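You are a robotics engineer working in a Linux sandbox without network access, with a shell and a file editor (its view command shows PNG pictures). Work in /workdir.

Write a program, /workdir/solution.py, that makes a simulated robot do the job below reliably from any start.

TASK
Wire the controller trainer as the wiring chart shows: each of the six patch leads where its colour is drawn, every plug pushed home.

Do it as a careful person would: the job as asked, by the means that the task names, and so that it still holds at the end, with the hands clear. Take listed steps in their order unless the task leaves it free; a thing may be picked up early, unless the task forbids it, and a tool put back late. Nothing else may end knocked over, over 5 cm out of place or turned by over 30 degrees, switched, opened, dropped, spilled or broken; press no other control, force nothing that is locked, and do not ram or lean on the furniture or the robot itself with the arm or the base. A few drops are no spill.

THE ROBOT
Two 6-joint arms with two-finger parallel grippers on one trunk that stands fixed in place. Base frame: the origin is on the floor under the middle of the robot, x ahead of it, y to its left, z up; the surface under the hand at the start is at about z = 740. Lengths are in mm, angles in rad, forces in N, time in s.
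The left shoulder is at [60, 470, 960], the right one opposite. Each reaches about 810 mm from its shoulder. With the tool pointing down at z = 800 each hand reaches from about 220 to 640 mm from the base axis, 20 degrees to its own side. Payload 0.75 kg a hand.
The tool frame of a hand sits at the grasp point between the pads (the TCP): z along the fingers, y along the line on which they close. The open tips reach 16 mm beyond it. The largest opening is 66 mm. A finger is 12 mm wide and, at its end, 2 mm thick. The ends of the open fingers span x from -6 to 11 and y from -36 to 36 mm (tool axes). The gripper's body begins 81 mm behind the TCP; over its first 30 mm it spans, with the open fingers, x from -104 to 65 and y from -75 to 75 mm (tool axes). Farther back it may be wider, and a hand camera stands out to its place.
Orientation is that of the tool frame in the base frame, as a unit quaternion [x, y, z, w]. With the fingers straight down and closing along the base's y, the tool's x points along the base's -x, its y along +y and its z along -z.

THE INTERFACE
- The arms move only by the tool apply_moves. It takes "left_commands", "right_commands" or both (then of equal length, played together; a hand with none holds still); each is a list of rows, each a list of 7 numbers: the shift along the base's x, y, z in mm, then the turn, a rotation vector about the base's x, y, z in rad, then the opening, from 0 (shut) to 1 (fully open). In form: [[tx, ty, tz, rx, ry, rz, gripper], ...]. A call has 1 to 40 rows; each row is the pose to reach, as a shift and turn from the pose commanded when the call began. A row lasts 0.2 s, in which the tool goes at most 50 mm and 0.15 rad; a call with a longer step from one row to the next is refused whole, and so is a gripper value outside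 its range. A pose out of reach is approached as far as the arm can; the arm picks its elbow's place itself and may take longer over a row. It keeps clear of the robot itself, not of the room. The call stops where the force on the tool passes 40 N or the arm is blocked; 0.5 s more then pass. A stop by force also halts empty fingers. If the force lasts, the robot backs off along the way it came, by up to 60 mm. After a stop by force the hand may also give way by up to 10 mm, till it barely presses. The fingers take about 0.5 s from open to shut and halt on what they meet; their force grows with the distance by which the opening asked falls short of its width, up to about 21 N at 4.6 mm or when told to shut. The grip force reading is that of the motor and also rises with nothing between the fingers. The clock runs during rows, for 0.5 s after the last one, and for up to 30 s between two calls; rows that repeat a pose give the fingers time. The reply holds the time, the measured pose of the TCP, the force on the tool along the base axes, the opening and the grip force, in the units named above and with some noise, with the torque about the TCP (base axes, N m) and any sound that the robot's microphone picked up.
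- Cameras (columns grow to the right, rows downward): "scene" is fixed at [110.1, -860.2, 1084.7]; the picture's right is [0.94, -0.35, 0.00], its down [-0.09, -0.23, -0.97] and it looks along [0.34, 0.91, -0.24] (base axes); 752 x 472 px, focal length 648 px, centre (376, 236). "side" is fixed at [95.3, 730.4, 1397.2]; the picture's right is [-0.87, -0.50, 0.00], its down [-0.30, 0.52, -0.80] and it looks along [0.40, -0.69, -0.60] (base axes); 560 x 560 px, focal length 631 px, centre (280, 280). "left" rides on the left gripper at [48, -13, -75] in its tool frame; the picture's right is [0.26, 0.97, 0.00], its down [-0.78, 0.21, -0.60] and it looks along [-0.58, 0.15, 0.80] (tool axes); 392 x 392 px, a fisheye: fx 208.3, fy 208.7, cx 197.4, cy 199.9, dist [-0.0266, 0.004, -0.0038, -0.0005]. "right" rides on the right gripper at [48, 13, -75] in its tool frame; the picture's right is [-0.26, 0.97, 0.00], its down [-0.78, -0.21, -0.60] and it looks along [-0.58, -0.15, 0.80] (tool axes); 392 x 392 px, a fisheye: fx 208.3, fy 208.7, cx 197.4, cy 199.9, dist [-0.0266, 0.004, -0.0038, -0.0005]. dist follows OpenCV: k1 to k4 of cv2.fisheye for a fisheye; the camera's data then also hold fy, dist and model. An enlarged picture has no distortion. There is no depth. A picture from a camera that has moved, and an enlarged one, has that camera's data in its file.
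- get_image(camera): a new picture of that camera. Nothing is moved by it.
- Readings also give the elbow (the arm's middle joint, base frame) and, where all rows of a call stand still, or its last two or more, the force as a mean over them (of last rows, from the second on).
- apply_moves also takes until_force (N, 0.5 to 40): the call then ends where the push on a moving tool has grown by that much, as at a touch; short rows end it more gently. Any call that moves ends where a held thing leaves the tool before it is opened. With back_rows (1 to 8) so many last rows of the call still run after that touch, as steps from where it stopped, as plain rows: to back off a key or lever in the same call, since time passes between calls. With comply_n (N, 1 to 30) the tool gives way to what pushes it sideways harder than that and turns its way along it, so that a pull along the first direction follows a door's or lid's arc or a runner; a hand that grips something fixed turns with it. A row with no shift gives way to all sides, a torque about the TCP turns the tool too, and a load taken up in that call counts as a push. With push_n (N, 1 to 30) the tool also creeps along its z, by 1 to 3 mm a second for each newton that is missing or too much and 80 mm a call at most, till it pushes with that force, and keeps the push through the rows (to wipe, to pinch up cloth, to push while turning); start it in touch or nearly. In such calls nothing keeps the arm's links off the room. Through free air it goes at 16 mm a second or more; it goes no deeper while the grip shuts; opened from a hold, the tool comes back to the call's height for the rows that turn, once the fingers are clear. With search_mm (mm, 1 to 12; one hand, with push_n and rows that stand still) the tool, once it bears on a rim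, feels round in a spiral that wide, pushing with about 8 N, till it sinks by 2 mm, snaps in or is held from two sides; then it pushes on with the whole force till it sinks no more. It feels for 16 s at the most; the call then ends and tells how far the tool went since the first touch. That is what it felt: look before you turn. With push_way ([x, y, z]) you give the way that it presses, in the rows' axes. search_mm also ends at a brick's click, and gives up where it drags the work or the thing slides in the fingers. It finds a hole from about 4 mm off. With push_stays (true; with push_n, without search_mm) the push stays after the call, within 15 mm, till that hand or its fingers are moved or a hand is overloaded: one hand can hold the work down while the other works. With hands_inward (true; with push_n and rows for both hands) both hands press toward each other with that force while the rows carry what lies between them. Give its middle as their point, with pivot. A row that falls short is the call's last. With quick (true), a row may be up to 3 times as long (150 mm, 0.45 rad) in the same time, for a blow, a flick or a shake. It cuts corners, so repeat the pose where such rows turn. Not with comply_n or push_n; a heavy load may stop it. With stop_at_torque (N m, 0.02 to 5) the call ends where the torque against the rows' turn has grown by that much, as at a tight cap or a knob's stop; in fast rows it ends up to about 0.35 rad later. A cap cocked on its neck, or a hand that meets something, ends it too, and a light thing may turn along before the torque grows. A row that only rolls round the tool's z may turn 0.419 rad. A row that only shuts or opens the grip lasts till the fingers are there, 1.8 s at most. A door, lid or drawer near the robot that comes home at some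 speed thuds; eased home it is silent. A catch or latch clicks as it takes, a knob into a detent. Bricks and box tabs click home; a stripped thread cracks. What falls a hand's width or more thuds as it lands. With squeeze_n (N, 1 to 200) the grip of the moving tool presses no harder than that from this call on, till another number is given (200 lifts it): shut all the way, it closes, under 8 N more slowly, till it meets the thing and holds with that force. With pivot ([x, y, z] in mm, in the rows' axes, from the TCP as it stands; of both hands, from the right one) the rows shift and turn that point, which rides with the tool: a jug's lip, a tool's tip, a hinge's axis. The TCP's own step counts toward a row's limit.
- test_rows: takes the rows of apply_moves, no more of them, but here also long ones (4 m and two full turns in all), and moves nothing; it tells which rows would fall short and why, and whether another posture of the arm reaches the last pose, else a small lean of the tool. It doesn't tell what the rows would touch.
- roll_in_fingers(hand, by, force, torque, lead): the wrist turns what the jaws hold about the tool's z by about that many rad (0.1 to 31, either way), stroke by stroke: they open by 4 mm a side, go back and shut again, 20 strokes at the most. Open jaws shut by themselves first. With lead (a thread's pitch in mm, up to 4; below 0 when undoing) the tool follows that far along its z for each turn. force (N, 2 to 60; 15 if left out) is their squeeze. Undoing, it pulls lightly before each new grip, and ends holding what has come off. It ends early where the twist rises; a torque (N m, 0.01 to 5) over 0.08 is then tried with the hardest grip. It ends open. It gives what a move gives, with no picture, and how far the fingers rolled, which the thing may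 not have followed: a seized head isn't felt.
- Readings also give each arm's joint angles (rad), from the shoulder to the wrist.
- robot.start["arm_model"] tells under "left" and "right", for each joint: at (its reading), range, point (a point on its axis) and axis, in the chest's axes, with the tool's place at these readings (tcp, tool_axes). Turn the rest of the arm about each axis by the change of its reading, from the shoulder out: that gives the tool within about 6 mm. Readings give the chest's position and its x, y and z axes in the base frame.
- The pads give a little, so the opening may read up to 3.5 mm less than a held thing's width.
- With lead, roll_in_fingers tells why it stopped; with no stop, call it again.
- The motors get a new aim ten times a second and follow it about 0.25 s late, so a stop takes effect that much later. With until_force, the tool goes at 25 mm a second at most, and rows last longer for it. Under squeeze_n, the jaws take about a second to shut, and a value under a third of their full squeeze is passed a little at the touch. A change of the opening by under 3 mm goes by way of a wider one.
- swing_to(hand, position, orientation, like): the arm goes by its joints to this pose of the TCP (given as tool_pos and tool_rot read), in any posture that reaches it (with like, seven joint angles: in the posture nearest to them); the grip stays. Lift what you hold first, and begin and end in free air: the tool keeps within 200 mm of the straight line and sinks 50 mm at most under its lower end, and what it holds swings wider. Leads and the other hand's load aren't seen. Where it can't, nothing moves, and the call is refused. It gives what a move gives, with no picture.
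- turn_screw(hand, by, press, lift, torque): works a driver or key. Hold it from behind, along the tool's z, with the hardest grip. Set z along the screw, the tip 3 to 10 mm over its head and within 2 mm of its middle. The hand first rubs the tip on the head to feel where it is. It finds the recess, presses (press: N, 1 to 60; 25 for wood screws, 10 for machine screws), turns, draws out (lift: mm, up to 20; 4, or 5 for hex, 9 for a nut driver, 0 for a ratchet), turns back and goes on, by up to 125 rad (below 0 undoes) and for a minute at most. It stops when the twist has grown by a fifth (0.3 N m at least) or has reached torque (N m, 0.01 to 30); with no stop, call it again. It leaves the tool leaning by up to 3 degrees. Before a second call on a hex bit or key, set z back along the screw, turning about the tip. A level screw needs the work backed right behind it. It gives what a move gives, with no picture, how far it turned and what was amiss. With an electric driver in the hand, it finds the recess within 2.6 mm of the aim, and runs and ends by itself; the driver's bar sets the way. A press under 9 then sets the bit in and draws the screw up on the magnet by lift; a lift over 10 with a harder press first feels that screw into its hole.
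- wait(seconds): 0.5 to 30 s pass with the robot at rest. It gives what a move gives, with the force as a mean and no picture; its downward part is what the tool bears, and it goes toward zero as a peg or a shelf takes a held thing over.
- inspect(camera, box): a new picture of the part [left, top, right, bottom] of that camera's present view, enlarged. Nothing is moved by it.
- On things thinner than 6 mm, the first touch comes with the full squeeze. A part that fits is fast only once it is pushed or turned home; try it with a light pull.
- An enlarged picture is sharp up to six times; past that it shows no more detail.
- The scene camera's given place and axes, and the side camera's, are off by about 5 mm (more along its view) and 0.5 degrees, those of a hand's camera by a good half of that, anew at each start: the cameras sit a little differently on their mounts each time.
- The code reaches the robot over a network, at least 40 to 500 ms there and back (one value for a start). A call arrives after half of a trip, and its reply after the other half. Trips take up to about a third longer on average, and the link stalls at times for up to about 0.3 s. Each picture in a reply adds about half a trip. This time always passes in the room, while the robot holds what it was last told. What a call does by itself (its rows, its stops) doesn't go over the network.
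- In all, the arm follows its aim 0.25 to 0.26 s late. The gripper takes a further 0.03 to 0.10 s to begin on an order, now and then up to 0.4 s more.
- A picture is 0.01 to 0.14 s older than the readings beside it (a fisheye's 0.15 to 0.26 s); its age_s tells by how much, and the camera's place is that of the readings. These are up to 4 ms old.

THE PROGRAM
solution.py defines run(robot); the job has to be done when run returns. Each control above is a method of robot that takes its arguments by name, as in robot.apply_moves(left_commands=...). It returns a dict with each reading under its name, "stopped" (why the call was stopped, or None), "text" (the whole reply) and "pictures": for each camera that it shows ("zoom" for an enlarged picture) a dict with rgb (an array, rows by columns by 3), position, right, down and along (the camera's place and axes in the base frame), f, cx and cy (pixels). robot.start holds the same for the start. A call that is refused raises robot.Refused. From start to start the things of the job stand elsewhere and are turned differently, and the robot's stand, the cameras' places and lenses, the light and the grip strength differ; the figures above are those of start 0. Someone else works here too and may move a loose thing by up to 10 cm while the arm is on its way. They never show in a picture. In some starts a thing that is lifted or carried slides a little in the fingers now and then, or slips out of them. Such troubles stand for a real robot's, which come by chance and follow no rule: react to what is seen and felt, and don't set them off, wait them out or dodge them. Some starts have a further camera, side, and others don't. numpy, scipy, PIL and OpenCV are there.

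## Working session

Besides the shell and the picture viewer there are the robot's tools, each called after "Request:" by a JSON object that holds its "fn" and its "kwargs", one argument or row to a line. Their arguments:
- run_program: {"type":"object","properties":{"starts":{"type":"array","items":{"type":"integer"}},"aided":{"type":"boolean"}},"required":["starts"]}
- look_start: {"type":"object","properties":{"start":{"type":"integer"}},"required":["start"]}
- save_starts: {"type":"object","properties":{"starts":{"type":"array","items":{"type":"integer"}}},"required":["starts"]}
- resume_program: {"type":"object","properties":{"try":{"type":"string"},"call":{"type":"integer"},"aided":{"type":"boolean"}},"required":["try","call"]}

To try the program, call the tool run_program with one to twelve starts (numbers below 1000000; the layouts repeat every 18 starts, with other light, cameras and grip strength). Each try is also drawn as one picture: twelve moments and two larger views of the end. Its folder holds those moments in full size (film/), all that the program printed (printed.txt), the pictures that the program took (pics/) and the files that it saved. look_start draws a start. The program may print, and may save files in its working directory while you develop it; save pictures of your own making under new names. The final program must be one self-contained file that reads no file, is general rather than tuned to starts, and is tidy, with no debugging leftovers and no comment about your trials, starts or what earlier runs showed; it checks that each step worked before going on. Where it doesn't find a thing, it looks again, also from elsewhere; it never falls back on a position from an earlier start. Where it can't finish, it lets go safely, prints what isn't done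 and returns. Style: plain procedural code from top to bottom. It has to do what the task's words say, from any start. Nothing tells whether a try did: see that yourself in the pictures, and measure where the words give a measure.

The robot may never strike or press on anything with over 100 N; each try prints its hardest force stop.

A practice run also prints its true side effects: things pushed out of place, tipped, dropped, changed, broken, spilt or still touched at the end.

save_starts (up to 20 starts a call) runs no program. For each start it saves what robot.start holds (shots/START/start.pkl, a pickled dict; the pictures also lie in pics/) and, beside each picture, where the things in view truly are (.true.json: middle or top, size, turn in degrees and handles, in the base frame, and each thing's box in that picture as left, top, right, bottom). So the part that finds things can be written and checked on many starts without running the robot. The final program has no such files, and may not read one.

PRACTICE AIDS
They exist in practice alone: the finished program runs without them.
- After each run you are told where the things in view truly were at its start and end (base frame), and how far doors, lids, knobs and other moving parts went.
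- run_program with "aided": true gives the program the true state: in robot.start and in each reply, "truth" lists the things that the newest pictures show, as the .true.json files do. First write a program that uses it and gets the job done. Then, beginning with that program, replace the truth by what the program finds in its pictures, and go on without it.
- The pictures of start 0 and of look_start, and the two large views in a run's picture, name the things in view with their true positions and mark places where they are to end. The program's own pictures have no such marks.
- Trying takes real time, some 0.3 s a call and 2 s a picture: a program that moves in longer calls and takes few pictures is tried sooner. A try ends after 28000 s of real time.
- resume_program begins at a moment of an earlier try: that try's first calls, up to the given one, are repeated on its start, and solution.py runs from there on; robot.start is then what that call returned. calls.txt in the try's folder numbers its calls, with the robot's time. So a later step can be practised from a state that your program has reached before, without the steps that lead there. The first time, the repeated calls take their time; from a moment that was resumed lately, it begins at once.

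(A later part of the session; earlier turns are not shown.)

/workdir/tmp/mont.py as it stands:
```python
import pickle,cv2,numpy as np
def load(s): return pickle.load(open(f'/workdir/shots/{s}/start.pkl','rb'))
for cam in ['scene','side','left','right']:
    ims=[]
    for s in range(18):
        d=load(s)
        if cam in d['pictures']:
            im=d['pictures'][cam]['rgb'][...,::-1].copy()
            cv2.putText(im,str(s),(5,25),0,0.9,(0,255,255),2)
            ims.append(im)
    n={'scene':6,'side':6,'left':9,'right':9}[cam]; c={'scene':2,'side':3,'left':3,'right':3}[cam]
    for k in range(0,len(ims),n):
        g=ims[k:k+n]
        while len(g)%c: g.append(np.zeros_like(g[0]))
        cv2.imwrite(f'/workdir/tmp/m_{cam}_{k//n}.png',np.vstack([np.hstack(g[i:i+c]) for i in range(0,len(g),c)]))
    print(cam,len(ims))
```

Request:
{"fn": "run_program", "kwargs": {
  "starts": [0,1,2,3,4,5,7,8,9,11,12,14],
  "aided": true
}}

```text
start 0: the program ran to its end; ended at 2072 s after 1034 calls; force stops 2, the hardest at 52 N; side effects: none; picture: runs/016_start0/film.png
truly, at the start (base frame, mm): red patch lead middle [368.0, -323.0, 742.0]; red plug middle [447.0, -251.0, 746.0], turned -59.0 degrees; red plug middle [483.0, -278.0, 746.0], turned -62.0 degrees; blue patch lead middle [468.0, 337.0, 742.0]; blue plug middle [566.0, 371.0, 746.0], turned -84.0 degrees; blue plug middle [595.0, 330.0, 746.0], turned -84.0 degrees; black patch lead middle [422.0, -152.0, 742.0]; black plug middle [524.0, -172.0, 746.0], turned -116.0 degrees; black plug middle [527.0, -221.0, 746.0], turned -116.0 degrees; yellow patch lead middle [334.0, 186.0, 742.0]; yellow plug middle [427.0, 232.0, 746.0], turned -76.0 degrees; yellow plug middle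 [460.0, 196.0, 746.0], turned -76.0 degrees; green patch lead middle [411.0, 262.0, 742.0]; green plug middle [510.0, 279.0, 746.0], turned -86.0 degrees; green plug middle [537.0, 237.0, 746.0], turned -86.0 degrees; white patch lead middle [400.0, -366.0, 757.0]
truly, at the end (base frame, mm): red patch lead middle [498.0, 67.0, 845.0]; red plug middle [511.0, 126.0, 805.0], turned -176.0 degrees; red plug middle [420.0, 113.0, 809.0], turned 76.0 degrees; blue patch lead middle [430.0, 41.0, 824.0]; blue plug middle [517.0, 84.0, 805.0], turned 9.0 degrees; blue plug middle [436.0, -11.0, 805.0], turned 19.0 degrees; black patch lead middle [486.0, 46.0, 850.0]; black plug middle [425.0, 72.0, 805.0], turned 123.0 degrees; black plug middle [527.0, 1.0, 805.0], turned 163.0 degrees; yellow patch lead middle [456.0, -19.0, 830.0]; yellow plug middle [431.0, 31.0, 805.0], turned 137.0 degrees; yellow plug middle [522.0, 42.0, 805.0], turned 23.0 degrees; green patch lead middle [450.0, -39.0, 833.0]; green plug middle [441.0, -53.0, 807.0], turned 91.0 degrees; green plug middle [543.0, -51.0, 816.0], turned -101.0 degrees; white patch lead middle [442.0, -79.0, 821.0]
Not done: no green plug is in socket 6; the plug in socket 11 was not heard to snap home; the plug in socket 7 was not heard to snap home
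11 2072 118

start 1: the program ran to its end; ended at 1622 s after 785 calls; force stops 1, the hardest at 40 N; side effects: none; picture: runs/016_start1/film.png
truly, at the start (base frame, mm): red patch lead middle [303.0, -269.0, 743.0]; red plug middle [400.0, -234.0, 746.0], turned -82.0 degrees; red plug middle [429.0, -273.0, 746.0], turned -85.0 degrees; blue patch lead middle [437.0, 350.0, 742.0]; blue plug middle [526.0, 373.0, 746.0], turned -67.0 degrees; blue plug middle [565.0, 343.0, 746.0], turned -67.0 degrees; black patch lead middle [379.0, -157.0, 742.0]; black plug middle [482.0, -168.0, 746.0], turned -109.0 degrees; black plug middle [491.0, -216.0, 746.0], turned -109.0 degrees; yellow patch lead middle [271.0, 228.0, 742.0]; yellow plug middle [375.0, 236.0, 746.0], turned -98.0 degrees; yellow plug middle [392.0, 190.0, 746.0], turned -98.0 degrees; green patch lead middle [307.0, 327.0, 742.0]; green plug middle [411.0, 332.0, 746.0], turned -100.0 degrees; green plug middle [427.0, 286.0, 746.0], turned -100.0 degrees; white patch lead middle [352.0, -321.0, 743.0]
truly, at the end (base frame, mm): red patch lead middle [380.0, 104.0, 825.0]; red plug middle [363.0, 124.0, 805.0], turned 58.0 degrees; red plug middle [439.0, 148.0, 797.0], turned 7.0 degrees; blue patch lead middle [388.0, 70.0, 849.0]; blue plug middle [456.0, 83.0, 805.0], turned -15.0 degrees; blue plug middle [364.0, -2.0, 805.0], turned 43.0 degrees; black patch lead middle [415.0, 86.0, 835.0]; black plug middle [364.0, 82.0, 805.0], turned -132.0 degrees; black plug middle [456.0, -1.0, 805.0], turned 168.0 degrees; yellow patch lead middle [409.0, 89.0, 832.0]; yellow plug middle [456.0, 41.0, 805.0], turned -9.0 degrees; yellow plug middle [364.0, 40.0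, 805.0], turned -43.0 degrees; green patch lead middle [433.0, -91.0, 826.0]; green plug middle [365.0, -44.0, 809.0], turned 83.0 degrees; green plug middle [457.0, -85.0, 805.0], turned 149.0 degrees; white patch lead middle [377.0, -14.0, 826.0]
Not done: the plug in socket 1 was not heard to snap home; the plug in socket 11 was not heard to snap home
12 1621 74

start 2: the program ran to its end; ended at 1861 s after 891 calls; force stops 1, the hardest at 41 N; side effects: none; picture: runs/016_start2/film.png
truly, at the start (base frame, mm): red patch lead middle [294.0, -388.0, 742.0]; red plug middle [363.0, -311.0, 746.0], turned -54.0 degrees; red plug middle [407.0, -332.0, 746.0], turned -54.0 degrees; blue patch lead middle [490.0, 286.0, 742.0]; blue plug middle [566.0, 285.0, 746.0], turned -58.0 degrees; blue plug middle [609.0, 261.0, 746.0], turned -58.0 degrees; black patch lead middle [415.0, -220.0, 742.0]; black plug middle [518.0, -214.0, 746.0], turned -99.0 degrees; black plug middle [535.0, -260.0, 746.0], turned -99.0 degrees; yellow patch lead middle [296.0, 166.0, 742.0]; yellow plug middle [392.0, 204.0, 746.0], turned -81.0 degrees; yellow plug middle [423.0, 165.0, 746.0], turned -81.0 degrees; green patch lead middle [389.0, 233.0, 742.0]; green plug middle [485.0, 267.0, 746.0], turned -80.0 degrees; green plug middle [517.0, 229.0, 746.0], turned -80.0 degrees; white patch lead middle [386.0, -370.0, 747.0]
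truly, at the end (base frame, mm): red patch lead middle [491.0, 99.0, 821.0]; red plug middle [502.0, 93.0, 804.0], turned 41.0 degrees; red plug middle [411.0, 84.0, 805.0], turned 99.0 degrees; blue patch lead middle [454.0, -29.0, 834.0]; blue plug middle [507.0, 51.0, 805.0], turned 19.0 degrees; blue plug middle [424.0, -42.0, 805.0], turned -164.0 degrees; black patch lead middle [421.0, 26.0, 824.0]; black plug middle [415.0, 42.0, 805.0], turned 130.0 degrees; black plug middle [515.0, -32.0, 809.0], turned 170.0 degrees; yellow patch lead middle [481.0, -49.0, 831.0]; yellow plug middle [511.0, 9.0, 806.0], turned 25.0 degrees; yellow plug middle [419.0, 0.0, 805.0], turned -26.0 degrees; green patch lead middle [448.0, -74.0, 831.0]; green plug middle [428.0, -84.0, 809.0], turned 82.0 degrees; green plug middle [524.0, -116.0, 809.0], turned -54.0 degrees; white patch lead middle [475.0, -130.0, 858.0]
Not done: the plug in socket 11 was not heard to snap home; the plug in socket 3 was not heard to snap home; the plug in socket 4 was not heard to snap home; the plug in socket 6 was not heard to snap home
12 1860 85

start 3: the program ran to its end; ended at 1629 s after 811 calls; force stops 6, the hardest at 48 N; side effects: none; picture: runs/016_start3/film.png
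truly, at the start (base frame, mm): red patch lead middle [470.0, -289.0, 744.0]; red plug middle [558.0, -238.0, 746.0], turned -74.0 degrees; red plug middle [596.0, -267.0, 746.0], turned -76.0 degrees; blue patch lead middle [297.0, 342.0, 742.0]; blue plug middle [387.0, 395.0, 746.0], turned -72.0 degrees; blue plug middle [423.0, 361.0, 746.0], turned -72.0 degrees; black patch lead middle [302.0, -178.0, 742.0]; black plug middle [399.0, -144.0, 746.0], turned -83.0 degrees; black plug middle [428.0, -183.0, 746.0], turned -83.0 degrees; yellow patch lead middle [318.0, 214.0, 742.0]; yellow plug middle [416.0, 249.0, 746.0], turned -83.0 degrees; yellow plug middle [444.0, 210.0, 746.0], turned -83.0 degrees; green patch lead middle [416.0, 283.0, 742.0]; green plug middle [511.0, 325.0, 746.0], turned -78.0 degrees; green plug middle [543.0, 288.0, 746.0], turned -78.0 degrees; white patch lead middle [503.0, -335.0, 742.0]
truly, at the end (base frame, mm): red patch lead middle [448.0, 85.0, 854.0]; red plug middle [415.0, 130.0, 805.0], turned 2.0 degrees; red plug middle [507.0, 131.0, 805.0], turned -174.0 degrees; blue patch lead middle [479.0, 36.0, 901.0]; blue plug middle [508.0, 90.0, 805.0], turned -1.0 degrees; blue plug middle [417.0, 4.0, 805.0], turned -47.0 degrees; black patch lead middle [486.0, 58.0, 852.0]; black plug middle [416.0, 88.0, 805.0], turned 118.0 degrees; black plug middle [509.0, 5.0, 805.0], turned 171.0 degrees; yellow patch lead middle [444.0, -7.0, 835.0]; yellow plug middle [416.0, 46.0, 805.0], turned 144.0 degrees; yellow plug middle [508.0, 47.0, 809.0], turned 13.0 degrees; green patch lead middle [437.0, -32.0, 856.0]; green plug middle [417.0, -38.0, 805.0], turned 89.0 degrees; green plug middle [510.0, -78.0, 804.0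], turned 135.0 degrees; white patch lead middle [431.0, -62.0, 830.0]
Not done: the plug in socket 3 was not heard to snap home
12 1628 75

start 4: the program ran to its end; ended at 1672 s after 797 calls; force stops 1, the hardest at 40 N; side effects: none; picture: runs/016_start4/film.png
truly, at the start (base frame, mm): red patch lead middle [256.0, -202.0, 742.0]; red plug middle [359.0, -193.0, 746.0], turned -98.0 degrees; red plug middle [377.0, -239.0, 746.0], turned -98.0 degrees; blue patch lead middle [428.0, 387.0, 742.0]; blue plug middle [528.0, 365.0, 746.0], turned -112.0 degrees; blue plug middle [534.0, 316.0, 746.0], turned -112.0 degrees; black patch lead middle [264.0, -129.0, 742.0]; black plug middle [366.0, -110.0, 746.0], turned -92.0 degrees; black plug middle [388.0, -154.0, 746.0], turned -92.0 degrees; yellow patch lead middle [337.0, 273.0, 742.0]; yellow plug middle [436.0, 301.0, 746.0], turned -87.0 degrees; yellow plug middle [463.0, 259.0, 746.0], turned -87.0 degrees; green patch lead middle [265.0, 384.0, 742.0]; green plug middle [368.0, 383.0, 746.0], turned -103.0 degrees; green plug middle [382.0, 336.0, 746.0], turned -103.0 degrees; white patch lead middle [286.0, -358.0, 742.0]
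truly, at the end (base frame, mm): red patch lead middle [412.0, 223.0, 884.0]; red plug middle [431.0, 183.0, 805.0], turned 97.0 degrees; red plug middle [338.0, 180.0, 805.0], turned -49.0 degrees; blue patch lead middle [430.0, 69.0, 862.0]; blue plug middle [432.0, 141.0, 805.0], turned -38.0 degrees; blue plug middle [343.0, 54.0, 805.0], turned 56.0 degrees; black patch lead middle [388.0, 149.0, 828.0]; black plug middle [340.0, 138.0, 805.0], turned 88.0 degrees; black plug middle [435.0, 57.0, 805.0], turned 168.0 degrees; yellow patch lead middle [416.0, 52.0, 824.0]; yellow plug middle [434.0, 99.0, 805.0], turned 115.0 degrees; yellow plug middle [342.0, 96.0, 805.0], turned -16.0 degrees; green patch lead middle [351.0, 6.0, 852.0]; green plug middle [438.0, -27.0, 804.0], turned -37.0 degrees; green plug middle [349.0, 14.0, 796.0], turned 147.0 degrees; white patch lead middle [342.0, -14.0, 821.0]
Not done: the plug in socket 11 was not heard to snap home
12 1671 75

start 5: the program ran to its end; ended at 1704 s after 785 calls; force stops 3, the hardest at 45 N; side effects: none; picture: runs/016_start5/film.png
truly, at the start (base frame, mm): red patch lead middle [389.0, -412.0, 742.0]; red plug middle [489.0, -384.0, 746.0], turned -87.0 degrees; red plug middle [515.0, -426.0, 746.0], turned -87.0 degrees; blue patch lead middle [445.0, 175.0, 742.0]; blue plug middle [521.0, 245.0, 746.0], turned -60.0 degrees; blue plug middle [564.0, 220.0, 746.0], turned -60.0 degrees; black patch lead middle [449.0, -356.0, 742.0]; black plug middle [547.0, -324.0, 746.0], turned -84.0 degrees; black plug middle [576.0, -364.0, 746.0], turned -84.0 degrees; yellow patch lead middle [353.0, 28.0, 743.0]; yellow plug middle [437.0, 90.0, 746.0],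 turned -66.0 degrees; yellow plug middle [476.0, 60.0, 746.0], turned -67.0 degrees; green patch lead middle [392.0, 67.0, 742.0]; green plug middle [456.0, 140.0, 746.0], turned -58.0 degrees; green plug middle [511.0, 124.0, 746.0], turned -56.0 degrees; white patch lead middle [454.0, -598.0, 742.0]
truly, at the end (base frame, mm): red patch lead middle [460.0, -40.0, 838.0]; red plug middle [538.0, -38.0, 805.0], turned -117.0 degrees; red plug middle [448.0, -21.0, 805.0], turned 80.0 degrees; blue patch lead middle [447.0, -92.0, 828.0]; blue plug middle [530.0, -79.0, 805.0], turned 22.0 degrees; blue plug middle [424.0, -145.0, 805.0], turned -158.0 degrees; black patch lead middle [517.0, -105.0, 838.0]; black plug middle [440.0, -62.0, 811.0], turned 111.0 degrees; black plug middle [509.0, -170.0, 797.0], turned 14.0 degrees; yellow patch lead middle [534.0, -98.0, 831.0]; yellow plug middle [523.0, -121.0, 805.0], turned 79.0 degrees; yellow plug middle [432.0, -103.0, 805.0], turned -178.0 degrees; green patch lead middle [481.0, -220.0, 836.0]; green plug middle [416.0, -186.0, 805.0], turned 83.0 degrees; green plug middle [499.0, -245.0, 807.0], turned 50.0 degrees; white patch lead middle [419.0, -206.0, 828.0]
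Not done: the plug in socket 4 was not heard to snap home; the plug in socket 6 was not heard to snap home; the plug in socket 8 was not heard to snap home
12 1704 69

start 7: the program ran to its end; ended at 1867 s after 859 calls; force stops 0; side effects: none; picture: runs/016_start7/film.png
truly, at the start (base frame, mm): red patch lead middle [274.0, -164.0, 742.0]; red plug middle [376.0, -181.0, 746.0], turned -113.0 degrees; red plug middle [381.0, -230.0, 746.0], turned -113.0 degrees; blue patch lead middle [396.0, 451.0, 742.0]; blue plug middle [498.0, 480.0, 746.0], turned -86.0 degrees; blue plug middle [519.0, 441.0, 746.0], turned -85.0 degrees; black patch lead middle [462.0, -150.0, 742.0]; black plug middle [555.0, -105.0, 746.0], turned -77.0 degrees; black plug middle [588.0, -141.0, 746.0], turned -77.0 degrees; yellow patch lead middle [362.0, 255.0, 742.0]; yellow plug middle [461.0, 284.0, 746.0], turned -87.0 degrees; yellow plug middle [488.0, 242.0, 746.0], turned -87.0 degrees; green patch lead middle [450.0, 379.0, 743.0]; green plug middle [546.0, 344.0, 746.0], turned -122.0 degrees; green plug middle [544.0, 294.0, 746.0], turned -123.0 degrees; white patch lead middle [431.0, -280.0, 742.0]
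truly, at the end (base frame, mm): red patch lead middle [494.0, 183.0, 817.0]; red plug middle [497.0, 182.0, 810.0], turned 168.0 degrees; red plug middle [407.0, 168.0, 809.0], turned 128.0 degrees; blue patch lead middle [505.0, 70.0, 875.0]; blue plug middle [504.0, 140.0, 805.0], turned -3.0 degrees; blue plug middle [425.0, 43.0, 805.0], turned 31.0 degrees; black patch lead middle [422.0, 66.0, 825.0]; black plug middle [413.0, 126.0, 805.0], turned 107.0 degrees; black plug middle [516.0, 57.0, 805.0], turned 161.0 degrees; yellow patch lead middle [483.0, 41.0, 825.0]; yellow plug middle [510.0, 98.0, 805.0], turned 100.0 degrees; yellow plug middle [419.0, 85.0, 805.0], turned -47.0 degrees; green patch lead middle [479.0, -31.0, 824.0]; green plug middle [431.0, 2.0, 805.0], turned 100.0 degrees; green plug middle [528.0, -26.0, 805.0], turned 114.0 degrees; white patch lead middle [436.0, 19.0, 832.0]
Not done: the plug in socket 1 was not heard to snap home; the plug in socket 7 was not heard to snap home
12 1866 80

start 8: the program ran to its end; ended at 1838 s after 994 calls; force stops 1, the hardest at 40 N; side effects: none; picture: runs/016_start8/film.png
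truly, at the start (base frame, mm): red patch lead middle [442.0, -403.0, 744.0]; red plug middle [522.0, -338.0, 746.0], turned -62.0 degrees; red plug middle [564.0, -368.0, 746.0], turned -66.0 degrees; blue patch lead middle [348.0, 333.0, 742.0]; blue plug middle [451.0, 346.0, 746.0], turned -95.0 degrees; blue plug middle [471.0, 301.0, 746.0], turned -95.0 degrees; black patch lead middle [286.0, -350.0, 742.0]; black plug middle [360.0, -278.0, 746.0], turned -58.0 degrees; black plug middle [403.0, -302.0, 746.0], turned -58.0 degrees; yellow patch lead middle [341.0, 118.0, 742.0]; yellow plug middle [442.0, 142.0, 746.0], turned -89.0 degrees; yellow plug middle [466.0, 99.0, 746.0], turned -89.0 degrees; green patch lead middle [456.0, 192.0, 742.0]; green plug middle [549.0, 238.0, 746.0], turned -76.0 degrees; green plug middle [582.0, 202.0, 746.0], turned -76.0 degrees; white patch lead middle [464.0, -409.0, 743.0]
truly, at the end (base frame, mm): red patch lead middle [455.0, 42.0, 814.0]; red plug middle [422.0, 41.0, 810.0], turned -126.0 degrees; red plug middle [514.0, 40.0, 809.0], turned -175.0 degrees; blue patch lead middle [442.0, -7.0, 858.0]; blue plug middle [513.0, -2.0, 808.0], turned 7.0 degrees; blue plug middle [419.0, -84.0, 805.0], turned 47.0 degrees; black patch lead middle [504.0, -1.0, 844.0]; black plug middle [421.0, 0.0, 805.0], turned 176.0 degrees; black plug middle [511.0, -86.0, 805.0], turned 171.0 degrees; yellow patch lead middle [474.0, -95.0, 820.0]; yellow plug middle [512.0, -44.0, 805.0], turned -73.0 degrees; yellow plug middle [420.0, -42.0, 805.0], turned 27.0 degrees; green patch lead middle [418.0, -119.0, 812.0]; green plug middle [419.0, -126.0, 805.0], turned 74.0 degrees; green plug middle [507.0, -158.0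, 802.0], turned -10.0 degrees; white patch lead middle [438.0, -21.0, 829.0]
Not done: the plug in socket 1 was not heard to snap home; the plug in socket 2 was not heard to snap home; the plug in socket 6 was not heard to snap home; the plug in socket 7 was not heard to snap home; the plug in socket 12 was not heard to snap home
12 1837 90

start 9: the program ran to its end; ended at 2081 s after 1061 calls; force stops 2, the hardest at 44 N; side effects: none; picture: runs/016_start9/film.png
truly, at the start (base frame, mm): red patch lead middle [278.0, -294.0, 742.0]; red plug middle [365.0, -238.0, 746.0], turned -70.0 degrees; red plug middle [402.0, -270.0, 746.0], turned -70.0 degrees; blue patch lead middle [458.0, 318.0, 742.0]; blue plug middle [539.0, 345.0, 746.0], turned -55.0 degrees; blue plug middle [583.0, 323.0, 746.0], turned -55.0 degrees; black patch lead middle [343.0, -207.0, 742.0]; black plug middle [440.0, -171.0, 746.0], turned -82.0 degrees; black plug middle [470.0, -211.0, 746.0], turned -82.0 degrees; yellow patch lead middle [398.0, 218.0, 742.0]; yellow plug middle [500.0, 232.0, 746.0], turned -95.0 degrees; yellow plug middle [521.0, 187.0, 746.0], turned -95.0 degrees; green patch lead middle [305.0, 236.0, 743.0]; green plug middle [386.0, 299.0, 746.0], turned -64.0 degrees; green plug middle [426.0, 273.0, 746.0], turned -67.0 degrees; white patch lead middle [374.0, -422.0, 742.0]
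truly, at the end (base frame, mm): red patch lead middle [352.0, 14.0, 841.0]; red plug middle [295.0, -31.0, 780.0], turned -18.0 degrees; red plug middle [360.0, 120.0, 808.0], turned -14.0 degrees; blue patch lead middle [410.0, 15.0, 847.0]; blue plug middle [450.0, 73.0, 805.0], turned -11.0 degrees; blue plug middle [354.0, -6.0, 805.0], turned 91.0 degrees; black patch lead middle [428.0, 61.0, 859.0]; black plug middle [358.0, 78.0, 805.0], turned -140.0 degrees; black plug middle [445.0, -11.0, 805.0], turned -172.0 degrees; yellow patch lead middle [376.0, 22.0, 833.0]; yellow plug middle [448.0, 31.0, 805.0], turned -7.0 degrees; yellow plug middle [356.0, 36.0, 809.0], turned -94.0 degrees; green patch lead middle [369.0, -31.0, 849.0]; green plug middle [351.0, -48.0, 805.0], turned 83.0 degrees; green plug middle [441.0, -95.0, 805.0], turned 18.0 degrees; white patch lead middle [345.0, -51.0, 810.0]
Not done: no red plug is in socket 1; the plug in socket 7 was not heard to snap home
11 2081 120

start 11: the program ran to its end; ended at 1364 s after 705 calls; force stops 0; side effects: none; picture: runs/016_start11/film.png
truly, at the start (base frame, mm): red patch lead middle [523.0, -421.0, 742.0]; red plug middle [596.0, -352.0, 746.0], turned -54.0 degrees; red plug middle [641.0, -373.0, 746.0], turned -54.0 degrees; blue patch lead middle [413.0, 345.0, 743.0]; blue plug middle [517.0, 349.0, 746.0], turned -101.0 degrees; blue plug middle [533.0, 302.0, 746.0], turned -101.0 degrees; black patch lead middle [319.0, -280.0, 742.0]; black plug middle [421.0, -261.0, 746.0], turned -93.0 degrees; black plug middle [443.0, -306.0, 746.0], turned -93.0 degrees; yellow patch lead middle [319.0, 86.0, 742.0]; yellow plug middle [410.0, 136.0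, 746.0], turned -74.0 degrees; yellow plug middle [445.0, 101.0, 746.0], turned -74.0 degrees; green patch lead middle [491.0, 288.0, 742.0]; green plug middle [586.0, 247.0, 746.0], turned -126.0 degrees; green plug middle [580.0, 198.0, 746.0], turned -126.0 degrees; white patch lead middle [485.0, -508.0, 742.0]
truly, at the end (base frame, mm): red patch lead middle [456.0, 10.0, 833.0]; red plug middle [547.0, 7.0, 805.0], turned -24.0 degrees; red plug middle [455.0, 9.0, 805.0], turned 90.0 degrees; blue patch lead middle [464.0, -73.0, 840.0]; blue plug middle [546.0, -34.0, 805.0], turned 22.0 degrees; blue plug middle [453.0, -117.0, 805.0], turned 102.0 degrees; black patch lead middle [457.0, -106.0, 826.0]; black plug middle [454.0, -33.0, 805.0], turned -135.0 degrees; black plug middle [545.0, -118.0, 809.0], turned 165.0 degrees; yellow patch lead middle [519.0, -126.0, 830.0]; yellow plug middle [545.0, -76.0, 805.0], turned 47.0 degrees; yellow plug middle [454.0, -75.0, 805.0], turned 54.0 degrees; green patch lead middle [537.0, -218.0, 850.0]; green plug middle [452.0, -159.0, 805.0], turned 90.0 degrees; green plug middle [544.0, -203.0, 805.0], turned -93.0 degrees; white patch lead middle [459.0, -138.0, 833.0]
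Not done: the plug in socket 10 was not heard to snap home; the plug in socket 4 was not heard to snap home
12 1364 61

start 12: the program ran to its end; ended at 1956 s after 880 calls; force stops 0; side effects: none; picture: runs/016_start12/film.png
truly, at the start (base frame, mm): red patch lead middle [436.0, -433.0, 742.0]; red plug middle [537.0, -408.0, 746.0], turned -89.0 degrees; red plug middle [562.0, -451.0, 746.0], turned -89.0 degrees; blue patch lead middle [418.0, 176.0, 742.0]; blue plug middle [512.0, 218.0, 746.0], turned -79.0 degrees; blue plug middle [544.0, 181.0, 746.0], turned -79.0 degrees; black patch lead middle [357.0, -384.0, 742.0]; black plug middle [448.0, -334.0, 746.0], turned -74.0 degrees; black plug middle [483.0, -369.0, 746.0], turned -74.0 degrees; yellow patch lead middle [334.0, -8.0, 743.0]; yellow plug middle [408.0, 65.0, 746.0], turned -59.0 degrees; yellow plug middle [451.0, 40.0, 746.0], turned -61.0 degrees; green patch lead middle [442.0, 36.0, 742.0]; green plug middle [531.0, 88.0, 746.0], turned -73.0 degrees; green plug middle [567.0, 54.0, 746.0], turned -73.0 degrees; white patch lead middle [455.0, -573.0, 742.0]
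truly, at the end (base frame, mm): red patch lead middle [501.0, -5.0, 809.0]; red plug middle [538.0, -33.0, 809.0], turned -69.0 degrees; red plug middle [447.0, -29.0, 805.0], turned 85.0 degrees; blue patch lead middle [484.0, -166.0, 836.0]; blue plug middle [537.0, -76.0, 807.0], turned 26.0 degrees; blue plug middle [441.0, -155.0, 805.0], turned 147.0 degrees; black patch lead middle [467.0, -101.0, 841.0]; black plug middle [532.0, -159.0, 805.0], turned -177.0 degrees; black plug middle [445.0, -71.0, 805.0], turned 27.0 degrees; yellow patch lead middle [506.0, -58.0, 816.0]; yellow plug middle [535.0, -117.0, 805.0], turned 25.0 degrees; yellow plug middle [443.0, -113.0, 805.0], turned -74.0 degrees; green patch lead middle [499.0, -169.0, 863.0]; green plug middle [439.0, -197.0, 805.0], turned 84.0 degrees; green plug middle [528.0, -243.0, 805.0], turned 142.0 degrees; white patch lead middle [445.0, -180.0, 834.0]
Not done: the plug in socket 1 was not heard to snap home; the plug in socket 2 was not heard to snap home
12 1954 81

start 14: the program ran to its end; ended at 2055 s after 1092 calls; force stops 10, the hardest at 52 N; side effects: patch green a on the floor; patch green b on the floor; picture: runs/016_start14/film.png
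truly, at the start (base frame, mm): red patch lead middle [491.0, -372.0, 744.0]; red plug middle [565.0, -301.0, 746.0], turned -61.0 degrees; red plug middle [607.0, -327.0, 746.0], turned -61.0 degrees; blue patch lead middle [278.0, 325.0, 742.0]; blue plug middle [378.0, 352.0, 746.0], turned -88.0 degrees; blue plug middle [404.0, 309.0, 746.0], turned -88.0 degrees; black patch lead middle [364.0, -353.0, 742.0]; black plug middle [457.0, -308.0, 746.0], turned -77.0 degrees; black plug middle [490.0, -344.0, 746.0], turned -77.0 degrees; yellow patch lead middle [415.0, 82.0, 742.0]; yellow plug middle [509.0, 125.0, 746.0], turned -78.0 degrees; yellow plug middle [541.0, 88.0, 746.0], turned -78.0 degrees; green patch lead middle [454.0, 166.0, 742.0]; green plug middle [526.0, 241.0, 746.0], turned -57.0 degrees; green plug middle [570.0, 218.0, 746.0], turned -57.0 degrees; white patch lead middle [267.0, -480.0, 742.0]
truly, at the end (base frame, mm): red patch lead middle [308.0, 91.0, 833.0]; red plug middle [272.0, 51.0, 805.0], turned -41.0 degrees; red plug middle [345.0, 107.0, 805.0], turned 161.0 degrees; blue patch lead middle [288.0, 13.0, 818.0]; blue plug middle [371.0, 74.0, 805.0], turned 43.0 degrees; blue plug middle [349.0, -49.0, 806.0], turned 93.0 degrees; black patch lead middle [357.0, 70.0, 830.0]; black plug middle [422.0, 7.0, 805.0], turned -143.0 degrees; black plug middle [298.0, 17.0, 807.0], turned 71.0 degrees; yellow patch lead middle [396.0, -23.0, 814.0]; yellow plug middle [397.0, 40.0, 809.0], turned 100.0 degrees; yellow plug middle [324.0, -16.0, 806.0], turned -45.0 degrees; green patch lead middle [136.0, -319.0, 18.0]; green plug middle [143.0, -235.0, 6.0], turned -150.0 degrees; green plug middle [227.0, -264.0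, 6.0], turned 150.0 degrees; white patch lead middle [375.0, -30.0, 830.0]
Not done: no green plug is in socket 6; the plug in socket 3 was not heard to snap home
11 2055 124
```

```bash
cd /workdir/dev; grep -h "push\|STOPPED" /workdir/runs/016_start2/log.txt | cut -c1-330 | head -60
```

```text
[88 274s] STOPPED stopped in row 3 (left hand): it sank and bears again, or is held from two sides; the commanded pose is now the measured one
[88 274s] push 18 [  0.7  -3.4 -13.4] 10.9 [0.9, -0.4, 4.0] ['the left tool went since the first touch: [-2.2, 0.8, -13.0]']
[89 275s] push 24 [  2.4  -5.5 -13.6] 11.2 [-12.5, 12.7, 12.1] []
[95 280s] push 24 [  2.9  -7.  -24.2] 11.2 [-16.6, 16.3, 17.2] []
[148 388s] STOPPED stopped in row 3 (right hand): it sank and bears again, or is held from two sides; the commanded pose is now the measured one
[148 388s] push 18 [  2.1   0.2 -14.8] 10.9 [-3.3, -3.5, 4.1] ['the right tool went since the first touch: [-1.5, -1.7, -13.4]', 'heard: snap']
[185 458s] STOPPED stopped in row 3 (right hand): it sank and bears again, or is held from two sides; the commanded pose is now the measured one
[185 458s] push 18 [  3.2   4.  -11. ] 10.9 [-3.6, -4.1, 1.3] ['the right tool went since the first touch: [-0.3, 1.3, -9.2]']
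[186 459s] push 24 [  4.7   6.7 -11.4] 10.9 [-12.7, -13.4, 13.1] []
[192 464s] push 24 [  5.1   8.5 -22. ] 11.2 [-16.7, -13.9, 19.2] []
[343 769s] STOPPED stopped in row 3 (left hand): it sank and bears again, or is held from two sides; the commanded pose is now the measured one
[343 769s] push 18 [ -0.3  -1.  -14.4] 10.9 [-1.6, 2.2, 5.0] ['the left tool went since the first touch: [-1.0, 1.5, -13.3]', 'heard: snap']
[380 838s] STOPPED stopped in row 3 (left hand): it sank and bears again, or is held from two sides; the commanded pose is now the measured one
[380 838s] push 18 [  0.2  -1.2 -14.4] 10.9 [-1.3, 1.1, 4.2] ['the left tool went since the first touch: [-2.1, 3.2, -13.9]', 'heard: snap']
[440 964s] STOPPED stopped in row 3 (right hand): it sank and bears again, or is held from two sides; the commanded pose is now the measured one
[440 964s] push 18 [  1.   -0.3 -14.1] 10.9 [-1.8, 0.5, 0.6] ['the right tool went since the first touch: [-2.4, -3.2, -13.9]', 'heard: snap']
[499 1072s] STOPPED stopped in row 3 (right hand): it sank and bears again, or is held from two sides; the commanded pose is now the measured one
[499 1072s] push 18 [  2.    2.4 -14.7] 10.9 [-1.6, -3.0, 5.9] ['the right tool went since the first touch: [-0.1, -1.1, -12.7]', 'heard: snap']
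[521 1108s] STOPPED stopped in row 4 (right hand): the force on the tool passed its limit at 41 N (the readings are from after the stop); the commanded pose is now the measured one
[574 1207s] STOPPED stopped in row 3 (right hand): it sank and bears again, or is held from two sides; the commanded pose is now the measured one
[574 1207s] push 18 [  0.6   2.  -14.4] 11.2 [-0.5, -2.5, 4.7] ['the right tool went since the first touch: [-0.7, -1.2, -13.2]', 'heard: snap']
[637 1332s] STOPPED stopped in row 17 (right hand): the arm was blocked (hand on something outside); the commanded pose is now the measured one
[655 1368s] STOPPED stopped in row 3 (right hand): it sank and bears again, or is held from two sides; the commanded pose is now the measured one
[655 1368s] push 18 [  2.1  -0.5 -14.9] 10.9 [-3.1, -3.0, 2.7] ['the right tool went since the first touch: [-0.2, -1.6, -13.6]', 'heard: snap']
[714 1507s] push 18 [-0.2 -4.6 -2.3] 10.9 [10.5, -5.1, 6.4] ['the left tool went since the first touch: [-1.6, -1.0, -6.6]']
[720 1513s] STOPPED stopped in row 4 (left hand): the arm was blocked; the commanded pose is now the measured one
[765 1601s] STOPPED stopped in row 3 (left hand): it sank and bears again, or is held from two sides; the commanded pose is now the measured one
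[765 1601s] push 18 [  0.7  -3.2 -15.4] 11.2 [-2.2, 1.5, 1.4] ['the left tool went since the first touch: [0.5, -0.7, -6.8]', 'heard: snap']
[822 1715s] STOPPED stopped in row 3 (left hand): it sank and bears again, or is held from two sides; the commanded pose is now the measured one
[822 1715s] push 18 [  4.8  -0.7 -10. ] 10.9 [-2.0, 4.4, 2.0] ['the left tool went since the first touch: [1.7, 2.6, -11.0]']
[823 1717s] push 24 [  5.6  -1.1 -10.4] 11.2 [-11.2, 16.9, 10.8] []
[829 1722s] push 24 [  6.   -1.  -10.6] 11.2 [-8.2, 14.6, 10.7] []
[868 1813s] STOPPED stopped in row 3 (right hand): it sank and bears again, or is held from two sides; the commanded pose is now the measured one
[868 1813s] push 18 [  0.9   5.5 -10.8] 10.9 [-1.4, -1.8, 3.2] ['the right tool went since the first touch: [-1.1, 3.1, -9.9]']
[869 1815s] push 24 [  1.6   7.  -11.1] 11.2 [-12.7, -10.1, 13.8] []
[875 1820s] push 24 [  2.8   8.  -23.5] 11.2 [-14.4, -11.8, 17.3] []
```

```bash
cd /workdir/dev; cat > pushes.py <<'E'
import re,sys,glob,pickle,numpy as np
num=lambda s:list(map(float,re.findall(r'-?\d+\.?\d*',s)))
rows=[]
for f in sorted(glob.glob(f'/workdir/runs/{sys.argv[1]}/log.txt')):
    st=int(f.split('_start')[1].split('/')[0]); first=False
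    for l in open(f):
        m=re.match(r'\[(\d+) (\d+)s(?: #(\d+))?\] (\w+)(.*)',l)
        if not m: continue
        n,t,k,w,rest=m.groups()
        if w=='bearing': x=rest.split(); hand,sock,cost,bear=x[0],int(x[1]),float(x[2]),float(x[3])
        if w=='held': held=num(rest)
        if w=='aim': aim=num(rest); first=True
        if w=='push':
            v=num(rest)
            if '015' in sys.argv[1]: v=[12]+v
            if first: rows.append(dict(st=st,n=int(n),hand=hand,sock=sock,cost=cost,bear=bear,aim=aim,held=held,p=[]))
            rows[-1]['p'].append((v,'snap' in rest)); first=False
if __name__=='__main__':
    print(len(rows),'first snap',sum(r['p'][0][1] for r in rows),'later',sum(any(p[1] for p in r['p'][1:]) for r in rows))
    for s in range(12):
        for h in('left','right'):
            R=[r for r in rows if r['sock']==s and r['hand']==h]
            if R: print(s,h,''.join('S' if r['p'][0][1] else 's' if any(p[1] for p in r['p']) else '-' for r in R),[int(r['bear']) for r in R])
    if len(sys.argv)>2:
      for r in rows:
        if not r['p'][0][1]:
            v=r['p'][0][0]; c,s=np.cos(np.radians(r['bear'])),np.sin(np.radians(r['bear'])); R=np.array([[c,s],[-s,c]])
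            print(r['st'],r['n'],r['hand'][0],r['sock'],int(r['bear']),'aim',r['aim'][1:],'tip',(R@v[1:3]).round(1),v[3],'went',(R@v[8:10]).round(1) if len(v)>10 else '',v[10:11],[(p[0][3],'S'*p[1]) for p in r['p'][1:]])
E
python pushes.py '015*'; python pushes.py '016*' v
```

```text
265 first snap 49 later 0
0 left ---------S--S--S----------S [18, -92, -92, 18, -78, -60, 14, -87, -105, -83, -83, -101, -83, -96, -73, -105, -78, -96, -87, -69, -83, -69, -83, -69, -87, -69, -101]
0 right ---- [41, 60, 23, 32]
1 left ------------S-SSS----------------------------S [5, -83, 5, -83, 5, -83, 5, -83, 5, -83, -87, 5, -105, -64, -83, -78, -101, -78, -96, -78, -96, -78, -96, -78, -96, -73, -92, -78, -96, -78, -96, -119, -96, -110, -87, -124, -101, -110, -87, -115, -92, -124, -101, -96, -73, -96]
2 left ------S--SS----S-S----S [-9, -73, -73, -9, -96, 0, -96, -50, -32, -28, 0, -18, -73, -18, -73, -73, 28, -115, 9, -87, 9, -87, 9]
2 right --S [73, 9, 73]
3 right -SSS-S------------------------------------ [18, 87, 78, 101, 92, 78, 73, 92, 73, 92, 73, 92, 73, 92, 73, 92, 73, 92, 73, 92, 83, 101, 83, 101, 83, 101, 83, 101, 83, 101, 83, 101, 69, 28, 69, 28, 69, 28, 69, 28, 73, 28]
4 right --------SSS-S------------------ [73, 9, 73, 9, 73, 9, 73, 9, 96, 87, 105, 101, 78, 87, 18, 87, 23, 87, 18, 87, 105, 73, 18, 73, 18, 73, 23, 73, 18, 73, 18]
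5 left ---- [-64, -32, -23, -5]
5 right --------SSSS------------ [0, 78, 0, 78, 83, 0, 73, 92, 105, 92, 110, 83, 83, 64, 87, 5, 14, 73, 14, 73, 14, 73, 14, 73]
6 left SSS [-110, -115, -96]
7 left -SS [-83, -23, -133]
7 right -------SS [0, 23, -5, 23, 0, 23, -5, 14, -9]
8 left --SSSS [14, -110, 14, -28, 14, 37]
8 right ----SS [105, -14, 105, -14, -9, 9]
9 left S-S------ [-5, 0, -18, 9, -14, 9, -14, 9, -14]
9 right S---- [105, 5, -9, 105, 83]
10 right ------S----S [5, -5, 0, 18, 0, 0, 0, 0, 87, 0, 87, -5]
11 right -----SSS [133, 110, 133, 110, 133, 110, 110, 124]
151 first snap 112 later 3
0 left S-S-S-SSSS-- [-87, -110, -69, -69, -138, -87, -92, -87, -128, -73, -101, -83]
1 left SSS-SSSSSS-S [-83, -105, -64, -64, -78, -78, -92, -124, -69, -96, -78, -105]
2 left SSS---SS--SS [-73, -96, -41, -28, -73, -83, 28, 9, -23, -23, -23, -101]
2 right --SS [87, -14, 87, -14]
3 right SS-SS-SS----SSS [73, 83, 78, 92, 101, 73, 78, 83, 101, 78, 96, 73, 69, 83, 96]
4 right SSSSSSSSSSSS [73, 96, 87, 96, 105, 83, 83, 87, 105, 73, 92, 105]
5 right -SSS-SS-S-S [78, 105, 87, 96, 83, 92, 101, 101, 73, 96, 110]
6 left S-SSs- [-124, -105, -28, -128, -138, -138]
6 right -SSSS-- [14, 0, -5, 5, -9, 41, -5]
7 left SSSSS [-105, -101, -115, -138, -119]
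7 right SsSS-SS [5, 0, -18, -5, -18, 0, 0]
8 left SSSsSSSS [5, 5, 9, 32, -37, 23, -23, 9]
8 right SSSS [101, -28, -28, 14]
9 left SSSSSS [5, -5, 0, 14, 23, -5]
9 right -SSSSS [105, 101, 110, 105, 96, 110]
10 left ---SSS [5, -5, -5, 0, -14, -5]
10 right SSS-SS [0, -5, 18, 5, -9, 9]
11 right SSSSSSSSSS-S [105, 133, 110, 119, 138, 119, 115, 119, 124, 96, 128, 133]
0 544 r 6 14 aim [0.6, 0.3, 2.2, 0.1, 0.0] tip [4.4 1.2] -11.0 went [-0.6 -1.9] [-11.0] [(-11.2, ''), (-13.8, '')]
0 727 l 10 5 aim [-0.3, 0.4, 7.9, -0.0, 0.1] tip [ 2.7 -0.8] -12.4 went [-0.7  0.9] [-11.3] [(-12.6, ''), (-18.8, '')]
0 913 r 5 78 aim [0.2, 0.7, 5.2, -0.2, 0.1] tip [-3.9 -5.1] -8.4 went [-7.6 -1.3] [-8.2] [(-8.6, '')]
1 640 l 0 -110 aim [0.4, 0.3, 3.9, 0.1, 0.1] tip [9.6 8.9] -26.2 went [9.2 3.6] [-22.0] [(-26.7, ''), (-27.9, '')]
1 705 l 10 -5 aim [0.3, 0.1, 8.9, -0.0, -0.1] tip [-0.8  0.3] -11.7 went [-2.6  1.9] [-10.1] [(-12.1, ''), (-16.6, '')]
11 174 r 3 78 aim [-0.2, -0.2, 8.9, 0.2, 0.1] tip [ 2.8 -2.4] -10.2 went [-0.7  0.4] [-9.2] [(-10.7, ''), (-10.8, '')]
11 232 r 7 0 aim [0.4, -0.7, 6.7, -0.2, -0.3] tip [ 2.4 -0.6] -13.9 went [-2.2  1.3] [-12.6] [(-14.1, ''), (-25.8, 'S')]
11 354 r 9 105 aim [-0.3, 0.0, 8.5, 0.2, 0.0] tip [-1.4 -1. ] -10.9 went [-4.4  3.3] [-10.3] [(-13.2, ''), (-23.4, '')]
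12 92 r 2 87 aim [-0.5, 0.1, 6.3, -0.0, -0.1] tip [-5.9 -5.1] -4.7 went [-9.4 -0.6] [-4.0] []
12 110 r 2 -14 aim [-0.3, 0.5, 3.1, -0.1, -0.1] tip [-3.2  6.3] -20.9 went [-8.   3.2] [-21.9] [(-20.7, '')]
12 355 l 1 -64 aim [0.5, -0.1, 7.1, 0.0, -0.2] tip [ 4.1 -0. ] -12.5 went [-1.1 -1.4] [-11.2] [(-12.8, ''), (-22.2, '')]
12 715 l 0 -69 aim [-0.6, -0.1, 1.4, -0.2, 0.6] tip [7.4 1. ] -9.5 went [3.5 1.2] [-7.6] [(-9.8, ''), (-16.7, '')]
14 84 l 2 -28 aim [0.6, -0.3, 8.0, -0.0, -0.2] tip [ 5.3 -0.8] -13.4 went [ 1.5 -0. ] [-9.4] [(-13.9, ''), (-13.4, '')]
14 643 l 6 -105 aim [-0.0, -0.0, 5.5, -0.1, 0.0] tip [-3.4 12.4] -3.7 went [-4.2  9.1] [-0.9] []
2 88 l 2 -73 aim [-0.6, 0.1, 5.6, -0.0, 0.0] tip [ 3.5 -0.3] -13.4 went [-1.4 -1.9] [-13.0] [(-13.6, ''), (-24.2, '')]
2 185 r 3 73 aim [-0.6, 0.2, 6.4, -0.2, 0.1] tip [ 4.8 -1.9] -11.0 went [1.2 0.7] [-9.2] [(-11.4, ''), (-22.0, '')]
2 714 l 0 -87 aim [0.1, 0.7, 7.8, 0.2, -0.1] tip [ 4.6 -0.4] -2.3 went [ 0.9 -1.7] [-6.6] []
2 822 l 10 -5 aim [-0.2, -0.1, 2.4, 0.1, 0.1] tip [ 4.8 -0.3] -10.0 went [1.5 2.7] [-11.0] [(-10.4, ''), (-10.6, '')]
2 868 r 5 83 aim [-0.6, 0.5, 4.7, -0.2, -0.1] tip [ 5.6 -0.2] -10.8 went [2.9 1.5] [-9.9] [(-11.1, ''), (-23.5, '')]
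3 88 l 2 -83 aim [0.4, 0.3, 6.1, 0.0, -0.0] tip [ 4.  -0.8] -10.1 went [-0.6 -3.1] [-9.6] [(-10.5, ''), (-11.3, '')]
4 140 l 8 32 aim [0.3, -0.4, 8.9, 0.1, -0.2] tip [ 2.6 -0.9] -11.1 went [-0.2  1.3] [-10.0] [(-13.3, 'S')]
4 541 l 6 -138 aim [0.5, -0.4, 4.2, -0.1, 0.1] tip [ 4.9 -0.9] -8.2 went [ 3.5 -2.6] [-7.4] [(-8.5, ''), (-15.3, 'S')]
4 718 r 10 5 aim [-0.5, -0.4, 8.3, 0.1, 0.1] tip [0.  1.7] -24.2 went [-0.8  2.8] [-10.1] [(-24.8, ''), (-24.6, '')]
5 187 r 3 101 aim [0.1, -0.8, 2.6, 0.4, 0.1] tip [-2.7 -5.1] -3.4 went [-3.5  2.3] [-1.6] []
5 202 r 3 78 aim [0.5, 0.5, 8.3, 0.1, -0.0] tip [10.7  2.8] -3.3 went [8.8 7.1] [-2.2] []
5 244 r 3 96 aim [-0.1, -0.2, 4.6, -0.2, -0.1] tip [-2.3 -6.3] -4.5 went [-2.1  0.1] [-2.7] []
5 260 r 3 73 aim [-0.0, 0.6, 3.9, -0.2, -0.1] tip [13.5 -3.3] -23.0 went [11.5  1.4] [-20.4] [(-23.1, ''), (-23.5, '')]
5 302 r 7 -18 aim [-0.4, -1.5, 0.9, -0.1, -0.2] tip [ 4.2 -0.3] -9.9 went [ 4.3 -0.6] [-7.2] [(-10.2, ''), (-20.5, '')]
5 762 r 5 101 aim [0.1, 0.5, 1.6, -0.1, -0.1] tip [-1.5 -1.9] -14.5 went [-1.5  1.5] [-5.5] [(-14.7, ''), (-25.4, '')]
7 492 r 6 41 aim [-0.8, -1.7, -0.8, -0.0, -0.1] tip [4.3 0.9] -10.9 went [1.3 0.3] [-9.1] [(-11.4, ''), (-16.5, '')]
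7 664 l 0 -101 aim [-0.1, 0.2, 4.3, 0.1, -0.0] tip [-2.1 -0.6] -13.5 went [ 0.8 -0.5] [-7.8] [(-13.8, ''), (-25.4, '')]
8 90 l 2 -23 aim [-0.1, 1.3, 1.8, -0.1, 0.3] tip [  4.9 -10.8] -25.7 went [-5.3 -9.4] [-26.4] [(-25.6, '')]
8 206 l 2 -23 aim [-1.1, 0.2, -0.3, -0.4, 0.0] tip [ 5.4 -8. ] -24.4 went [-2.6 -5. ] [-24.5] [(-23.5, '')]
8 493 l 1 -78 aim [-0.5, -0.2, 7.8, -0.2, -0.0] tip [ 4.8 -0.1] -11.0 went [0.7 0.1] [-9.3] [(-11.3, ''), (-20.7, '')]
8 690 r 11 128 aim [0.3, 0.6, 3.8, -0.1, 0.1] tip [-0.3 -0.5] -14.0 went [-0.4  3. ] [-11.8] [(-14.0, ''), (-23.3, '')]
8 792 r 6 -5 aim [0.0, -0.1, 4.2, -0.2, 0.0] tip [-1.8  3.2] -10.6 went [-1.8 -1.3] [-10.4] [(-11.0, ''), (-22.4, '')]
8 862 l 0 -83 aim [-0.4, -0.2, 5.2, -0.0, -0.0] tip [6.3 0.1] -11.1 went [ 0.7 -2. ] [-10.6] [(-11.6, ''), (-20.0, '')]
8 973 r 5 96 aim [1.1, -1.3, 3.5, 0.4, 0.1] tip [17.8  0.2] -18.6 went [15.6  3.7] [-17.0] [(-19.0, ''), (-23.6, '')]
9 559 l 6 -138 aim [-0.6, -0.0, 4.6, 0.2, 0.0] tip [-2.1  1.6] -15.4 went [-0.7 -2.1] [-12.3] [(-15.6, ''), (-28.6, '')]
```

```bash
cd /workdir/dev; cat mont.py; cat dbg.py | head -30; grep -n -B12 -A6 "^\[185 " /workdir/runs/016_start2/log.txt | cut -c1-220; ls /workdir/runs/016_start2/dbg | grep miss
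```

```text
import cv2,glob,numpy as np,pickle,sys
from p3 import *
ims=[]
for a in sys.argv[2:]:
    s,k=a.split(':'); run=f'/workdir/runs/{sys.argv[1]}_start{s}'
    if k.isdigit():
        view,plug,panel=pickle.load(open(f'{run}/dbg/{int(k):03d}.pkl','rb')); im=view['rgb'][...,::-1].copy(); P=[]
        if plug is not None: P=plug_outline(*plug,view['place'],57)[0][::2]
        if panel is not None: P=np.vstack([panel[0]+around(q,9)@panel[1].T for q in SOCKETS])
        for p in (project(view,P) if len(P) else []): cv2.circle(im,tuple(np.clip(p,-999,999).astype(int)),1,(255,0,255),-1)
    else:
        im=cv2.imread(sorted(glob.glob(f'{run}/dbg/shot*{k}*'))[-1]); h,w=im.shape[:2]; im=cv2.resize(im,(392,int(392*h/w)),interpolation=cv2.INTER_AREA)[:392]; im=np.vstack([im,np.zeros((392-len(im),392,3),np.uint8)])
    cv2.putText(im,a,(3,14),0,.5,(0,255,255),1); ims.append(im)
while len(ims)%4 and len(ims)>4: ims.append(ims[0]*0)
cv2.imwrite('/workdir/tmp/a.png',np.vstack([np.hstack(ims[i:i+4]) for i in range(0,len(ims),4)]))
# usage: dbg.py run_start k1 k2 ... | run_start shots [camera]
import sys,glob,pickle
from p3 import *
run=glob.glob(f'/workdir/runs/{sys.argv[1]}*')[0]; ims=[]
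if sys.argv[2]=='shots':
    fs=sorted(glob.glob(run+'/dbg/shot*'+(sys.argv[3] if len(sys.argv)>3 else '')+'*'))
    if len(sys.argv)>4: fs=fs[int(sys.argv[4]):int(sys.argv[5])]
    for f in fs:
        im=cv2.resize(cv2.imread(f),(520,364),interpolation=cv2.INTER_AREA); cv2.putText(im,f.split('shot_')[1][:-4],(3,14),0,.5,(0,255,255),1); ims.append(im)
    n=3
else:
    ks=[k for a in sys.argv[2:] for k in (range(int(a.split('-')[0]),int(a.split('-')[-1])+1))]
    for k in ks:
        view,plug,panel=pickle.load(open(f'{run}/dbg/{k:03d}.pkl','rb')); im=view['rgb'][...,::-1].copy(); P=[]
        if plug is not None: P=plug_outline(*plug,view['place'],57)[0]
        if panel is not None: P=np.vstack([panel[0]+around(s,9)@panel[1].T for s in SOCKETS])
        if len(P):
            for p in project(view,P): cv2.circle(im,tuple(np.clip(p,-999,999).astype(int)),1,(255,0,255),-1)
        cv2.putText(im,str(k),(3,14),0,.5,(0,255,255),1); ims.append(im)
    n=4
while len(ims)%n and len(ims)>n: ims.append(ims[0]*0)
cv2.imwrite('/workdir/tmp/a.png',np.vstack([np.hstack(ims[i:i+n]) for i in range(0,len(ims),n)]))
65-[172 431s] down [1.  0.9 0.8] [0.1 0.5 0.2] [-1.0, 0.5, 2.5] grasp [ 51. 180.   0.   0.] 0 pinch 0
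66-[173 433s] grip 11.2 [26.6  0.  32.6] 50.0
67-[175 435s #32] held 0.95 1.0 [27.  -0.7 32.1] 51.2 -0.8
68-[175 435s] bearing right 3 0.3 73.0
69-[178 446s #33] socket 1.0 3.2 [ 0.4 -0.5  0.2] [ 0.2 -0.  -0.1]
70-[179 446s #34] held 0.78 0.67 [27.  -0.7 32.1] 51.2 -0.8
71-[179 446s] aim 45 [ 1.4 -1.4 44. ] [0.1 0.1]
72-[181 449s #35] socket 1.0 3.8 [ 0.6  0.1 -0.3] [ 0.3 -0.5  0. ]
73-[182 449s #36] held 0.59 0.72 [27.  -0.7 32.1] 51.2 -0.8
74-[182 449s] aim 22 [-0.5  1.  23.1] [0.1 0. ]
75-[184 452s #37] socket 0.78 2.7 [ 0.7 -0.2 -0.2] [ 0.5 -0.6 -0. ]
76-[184 452s] aim 8 [-0.6  0.2  6.4] [-0.2  0.1]
77:[185 458s] STOPPED stopped in row 3 (right hand): it sank and bears again, or is held from two sides; the commanded pose is now the measured one
78:[185 458s] push 18 [  3.2   4.  -11. ] 10.9 [-3.6, -4.1, 1.3] ['the right tool went since the first touch: [-0.3, 1.3, -9.2]']
79-[186 459s] push 24 [  4.7   6.7 -11.4] 10.9 [-12.7, -13.4, 13.1] []
80-[189 459s #38] held 0.62 0.69 [27.  -0.7 32.1] 51.2 -0.8
81-[192 464s] push 24 [  5.1   8.5 -22. ] 11.2 [-16.7, -13.9, 19.2] []
82-[197 470s] ===== black 0 3
83-[199 477s #39] tracked [ 0.2 -0.2  0.4] [-0.1  0.4 -0. ] 7.9 0.93
84-[202 481s #40] confirm black 0.89 [ 530.8 -195.8  751.7] -32.0 pitch 22.0 slid -2.5
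shot_0090_scene_miss2.jpg
shot_0091_side_miss2.jpg
shot_0187_scene_miss3.jpg
shot_0188_side_miss3.jpg
shot_0715_scene_miss0.jpg
shot_0716_side_miss0.jpg
shot_0824_scene_miss10.jpg
shot_0825_side_miss10.jpg
shot_0870_scene_miss5.jpg
shot_0871_side_miss5.jpg
```

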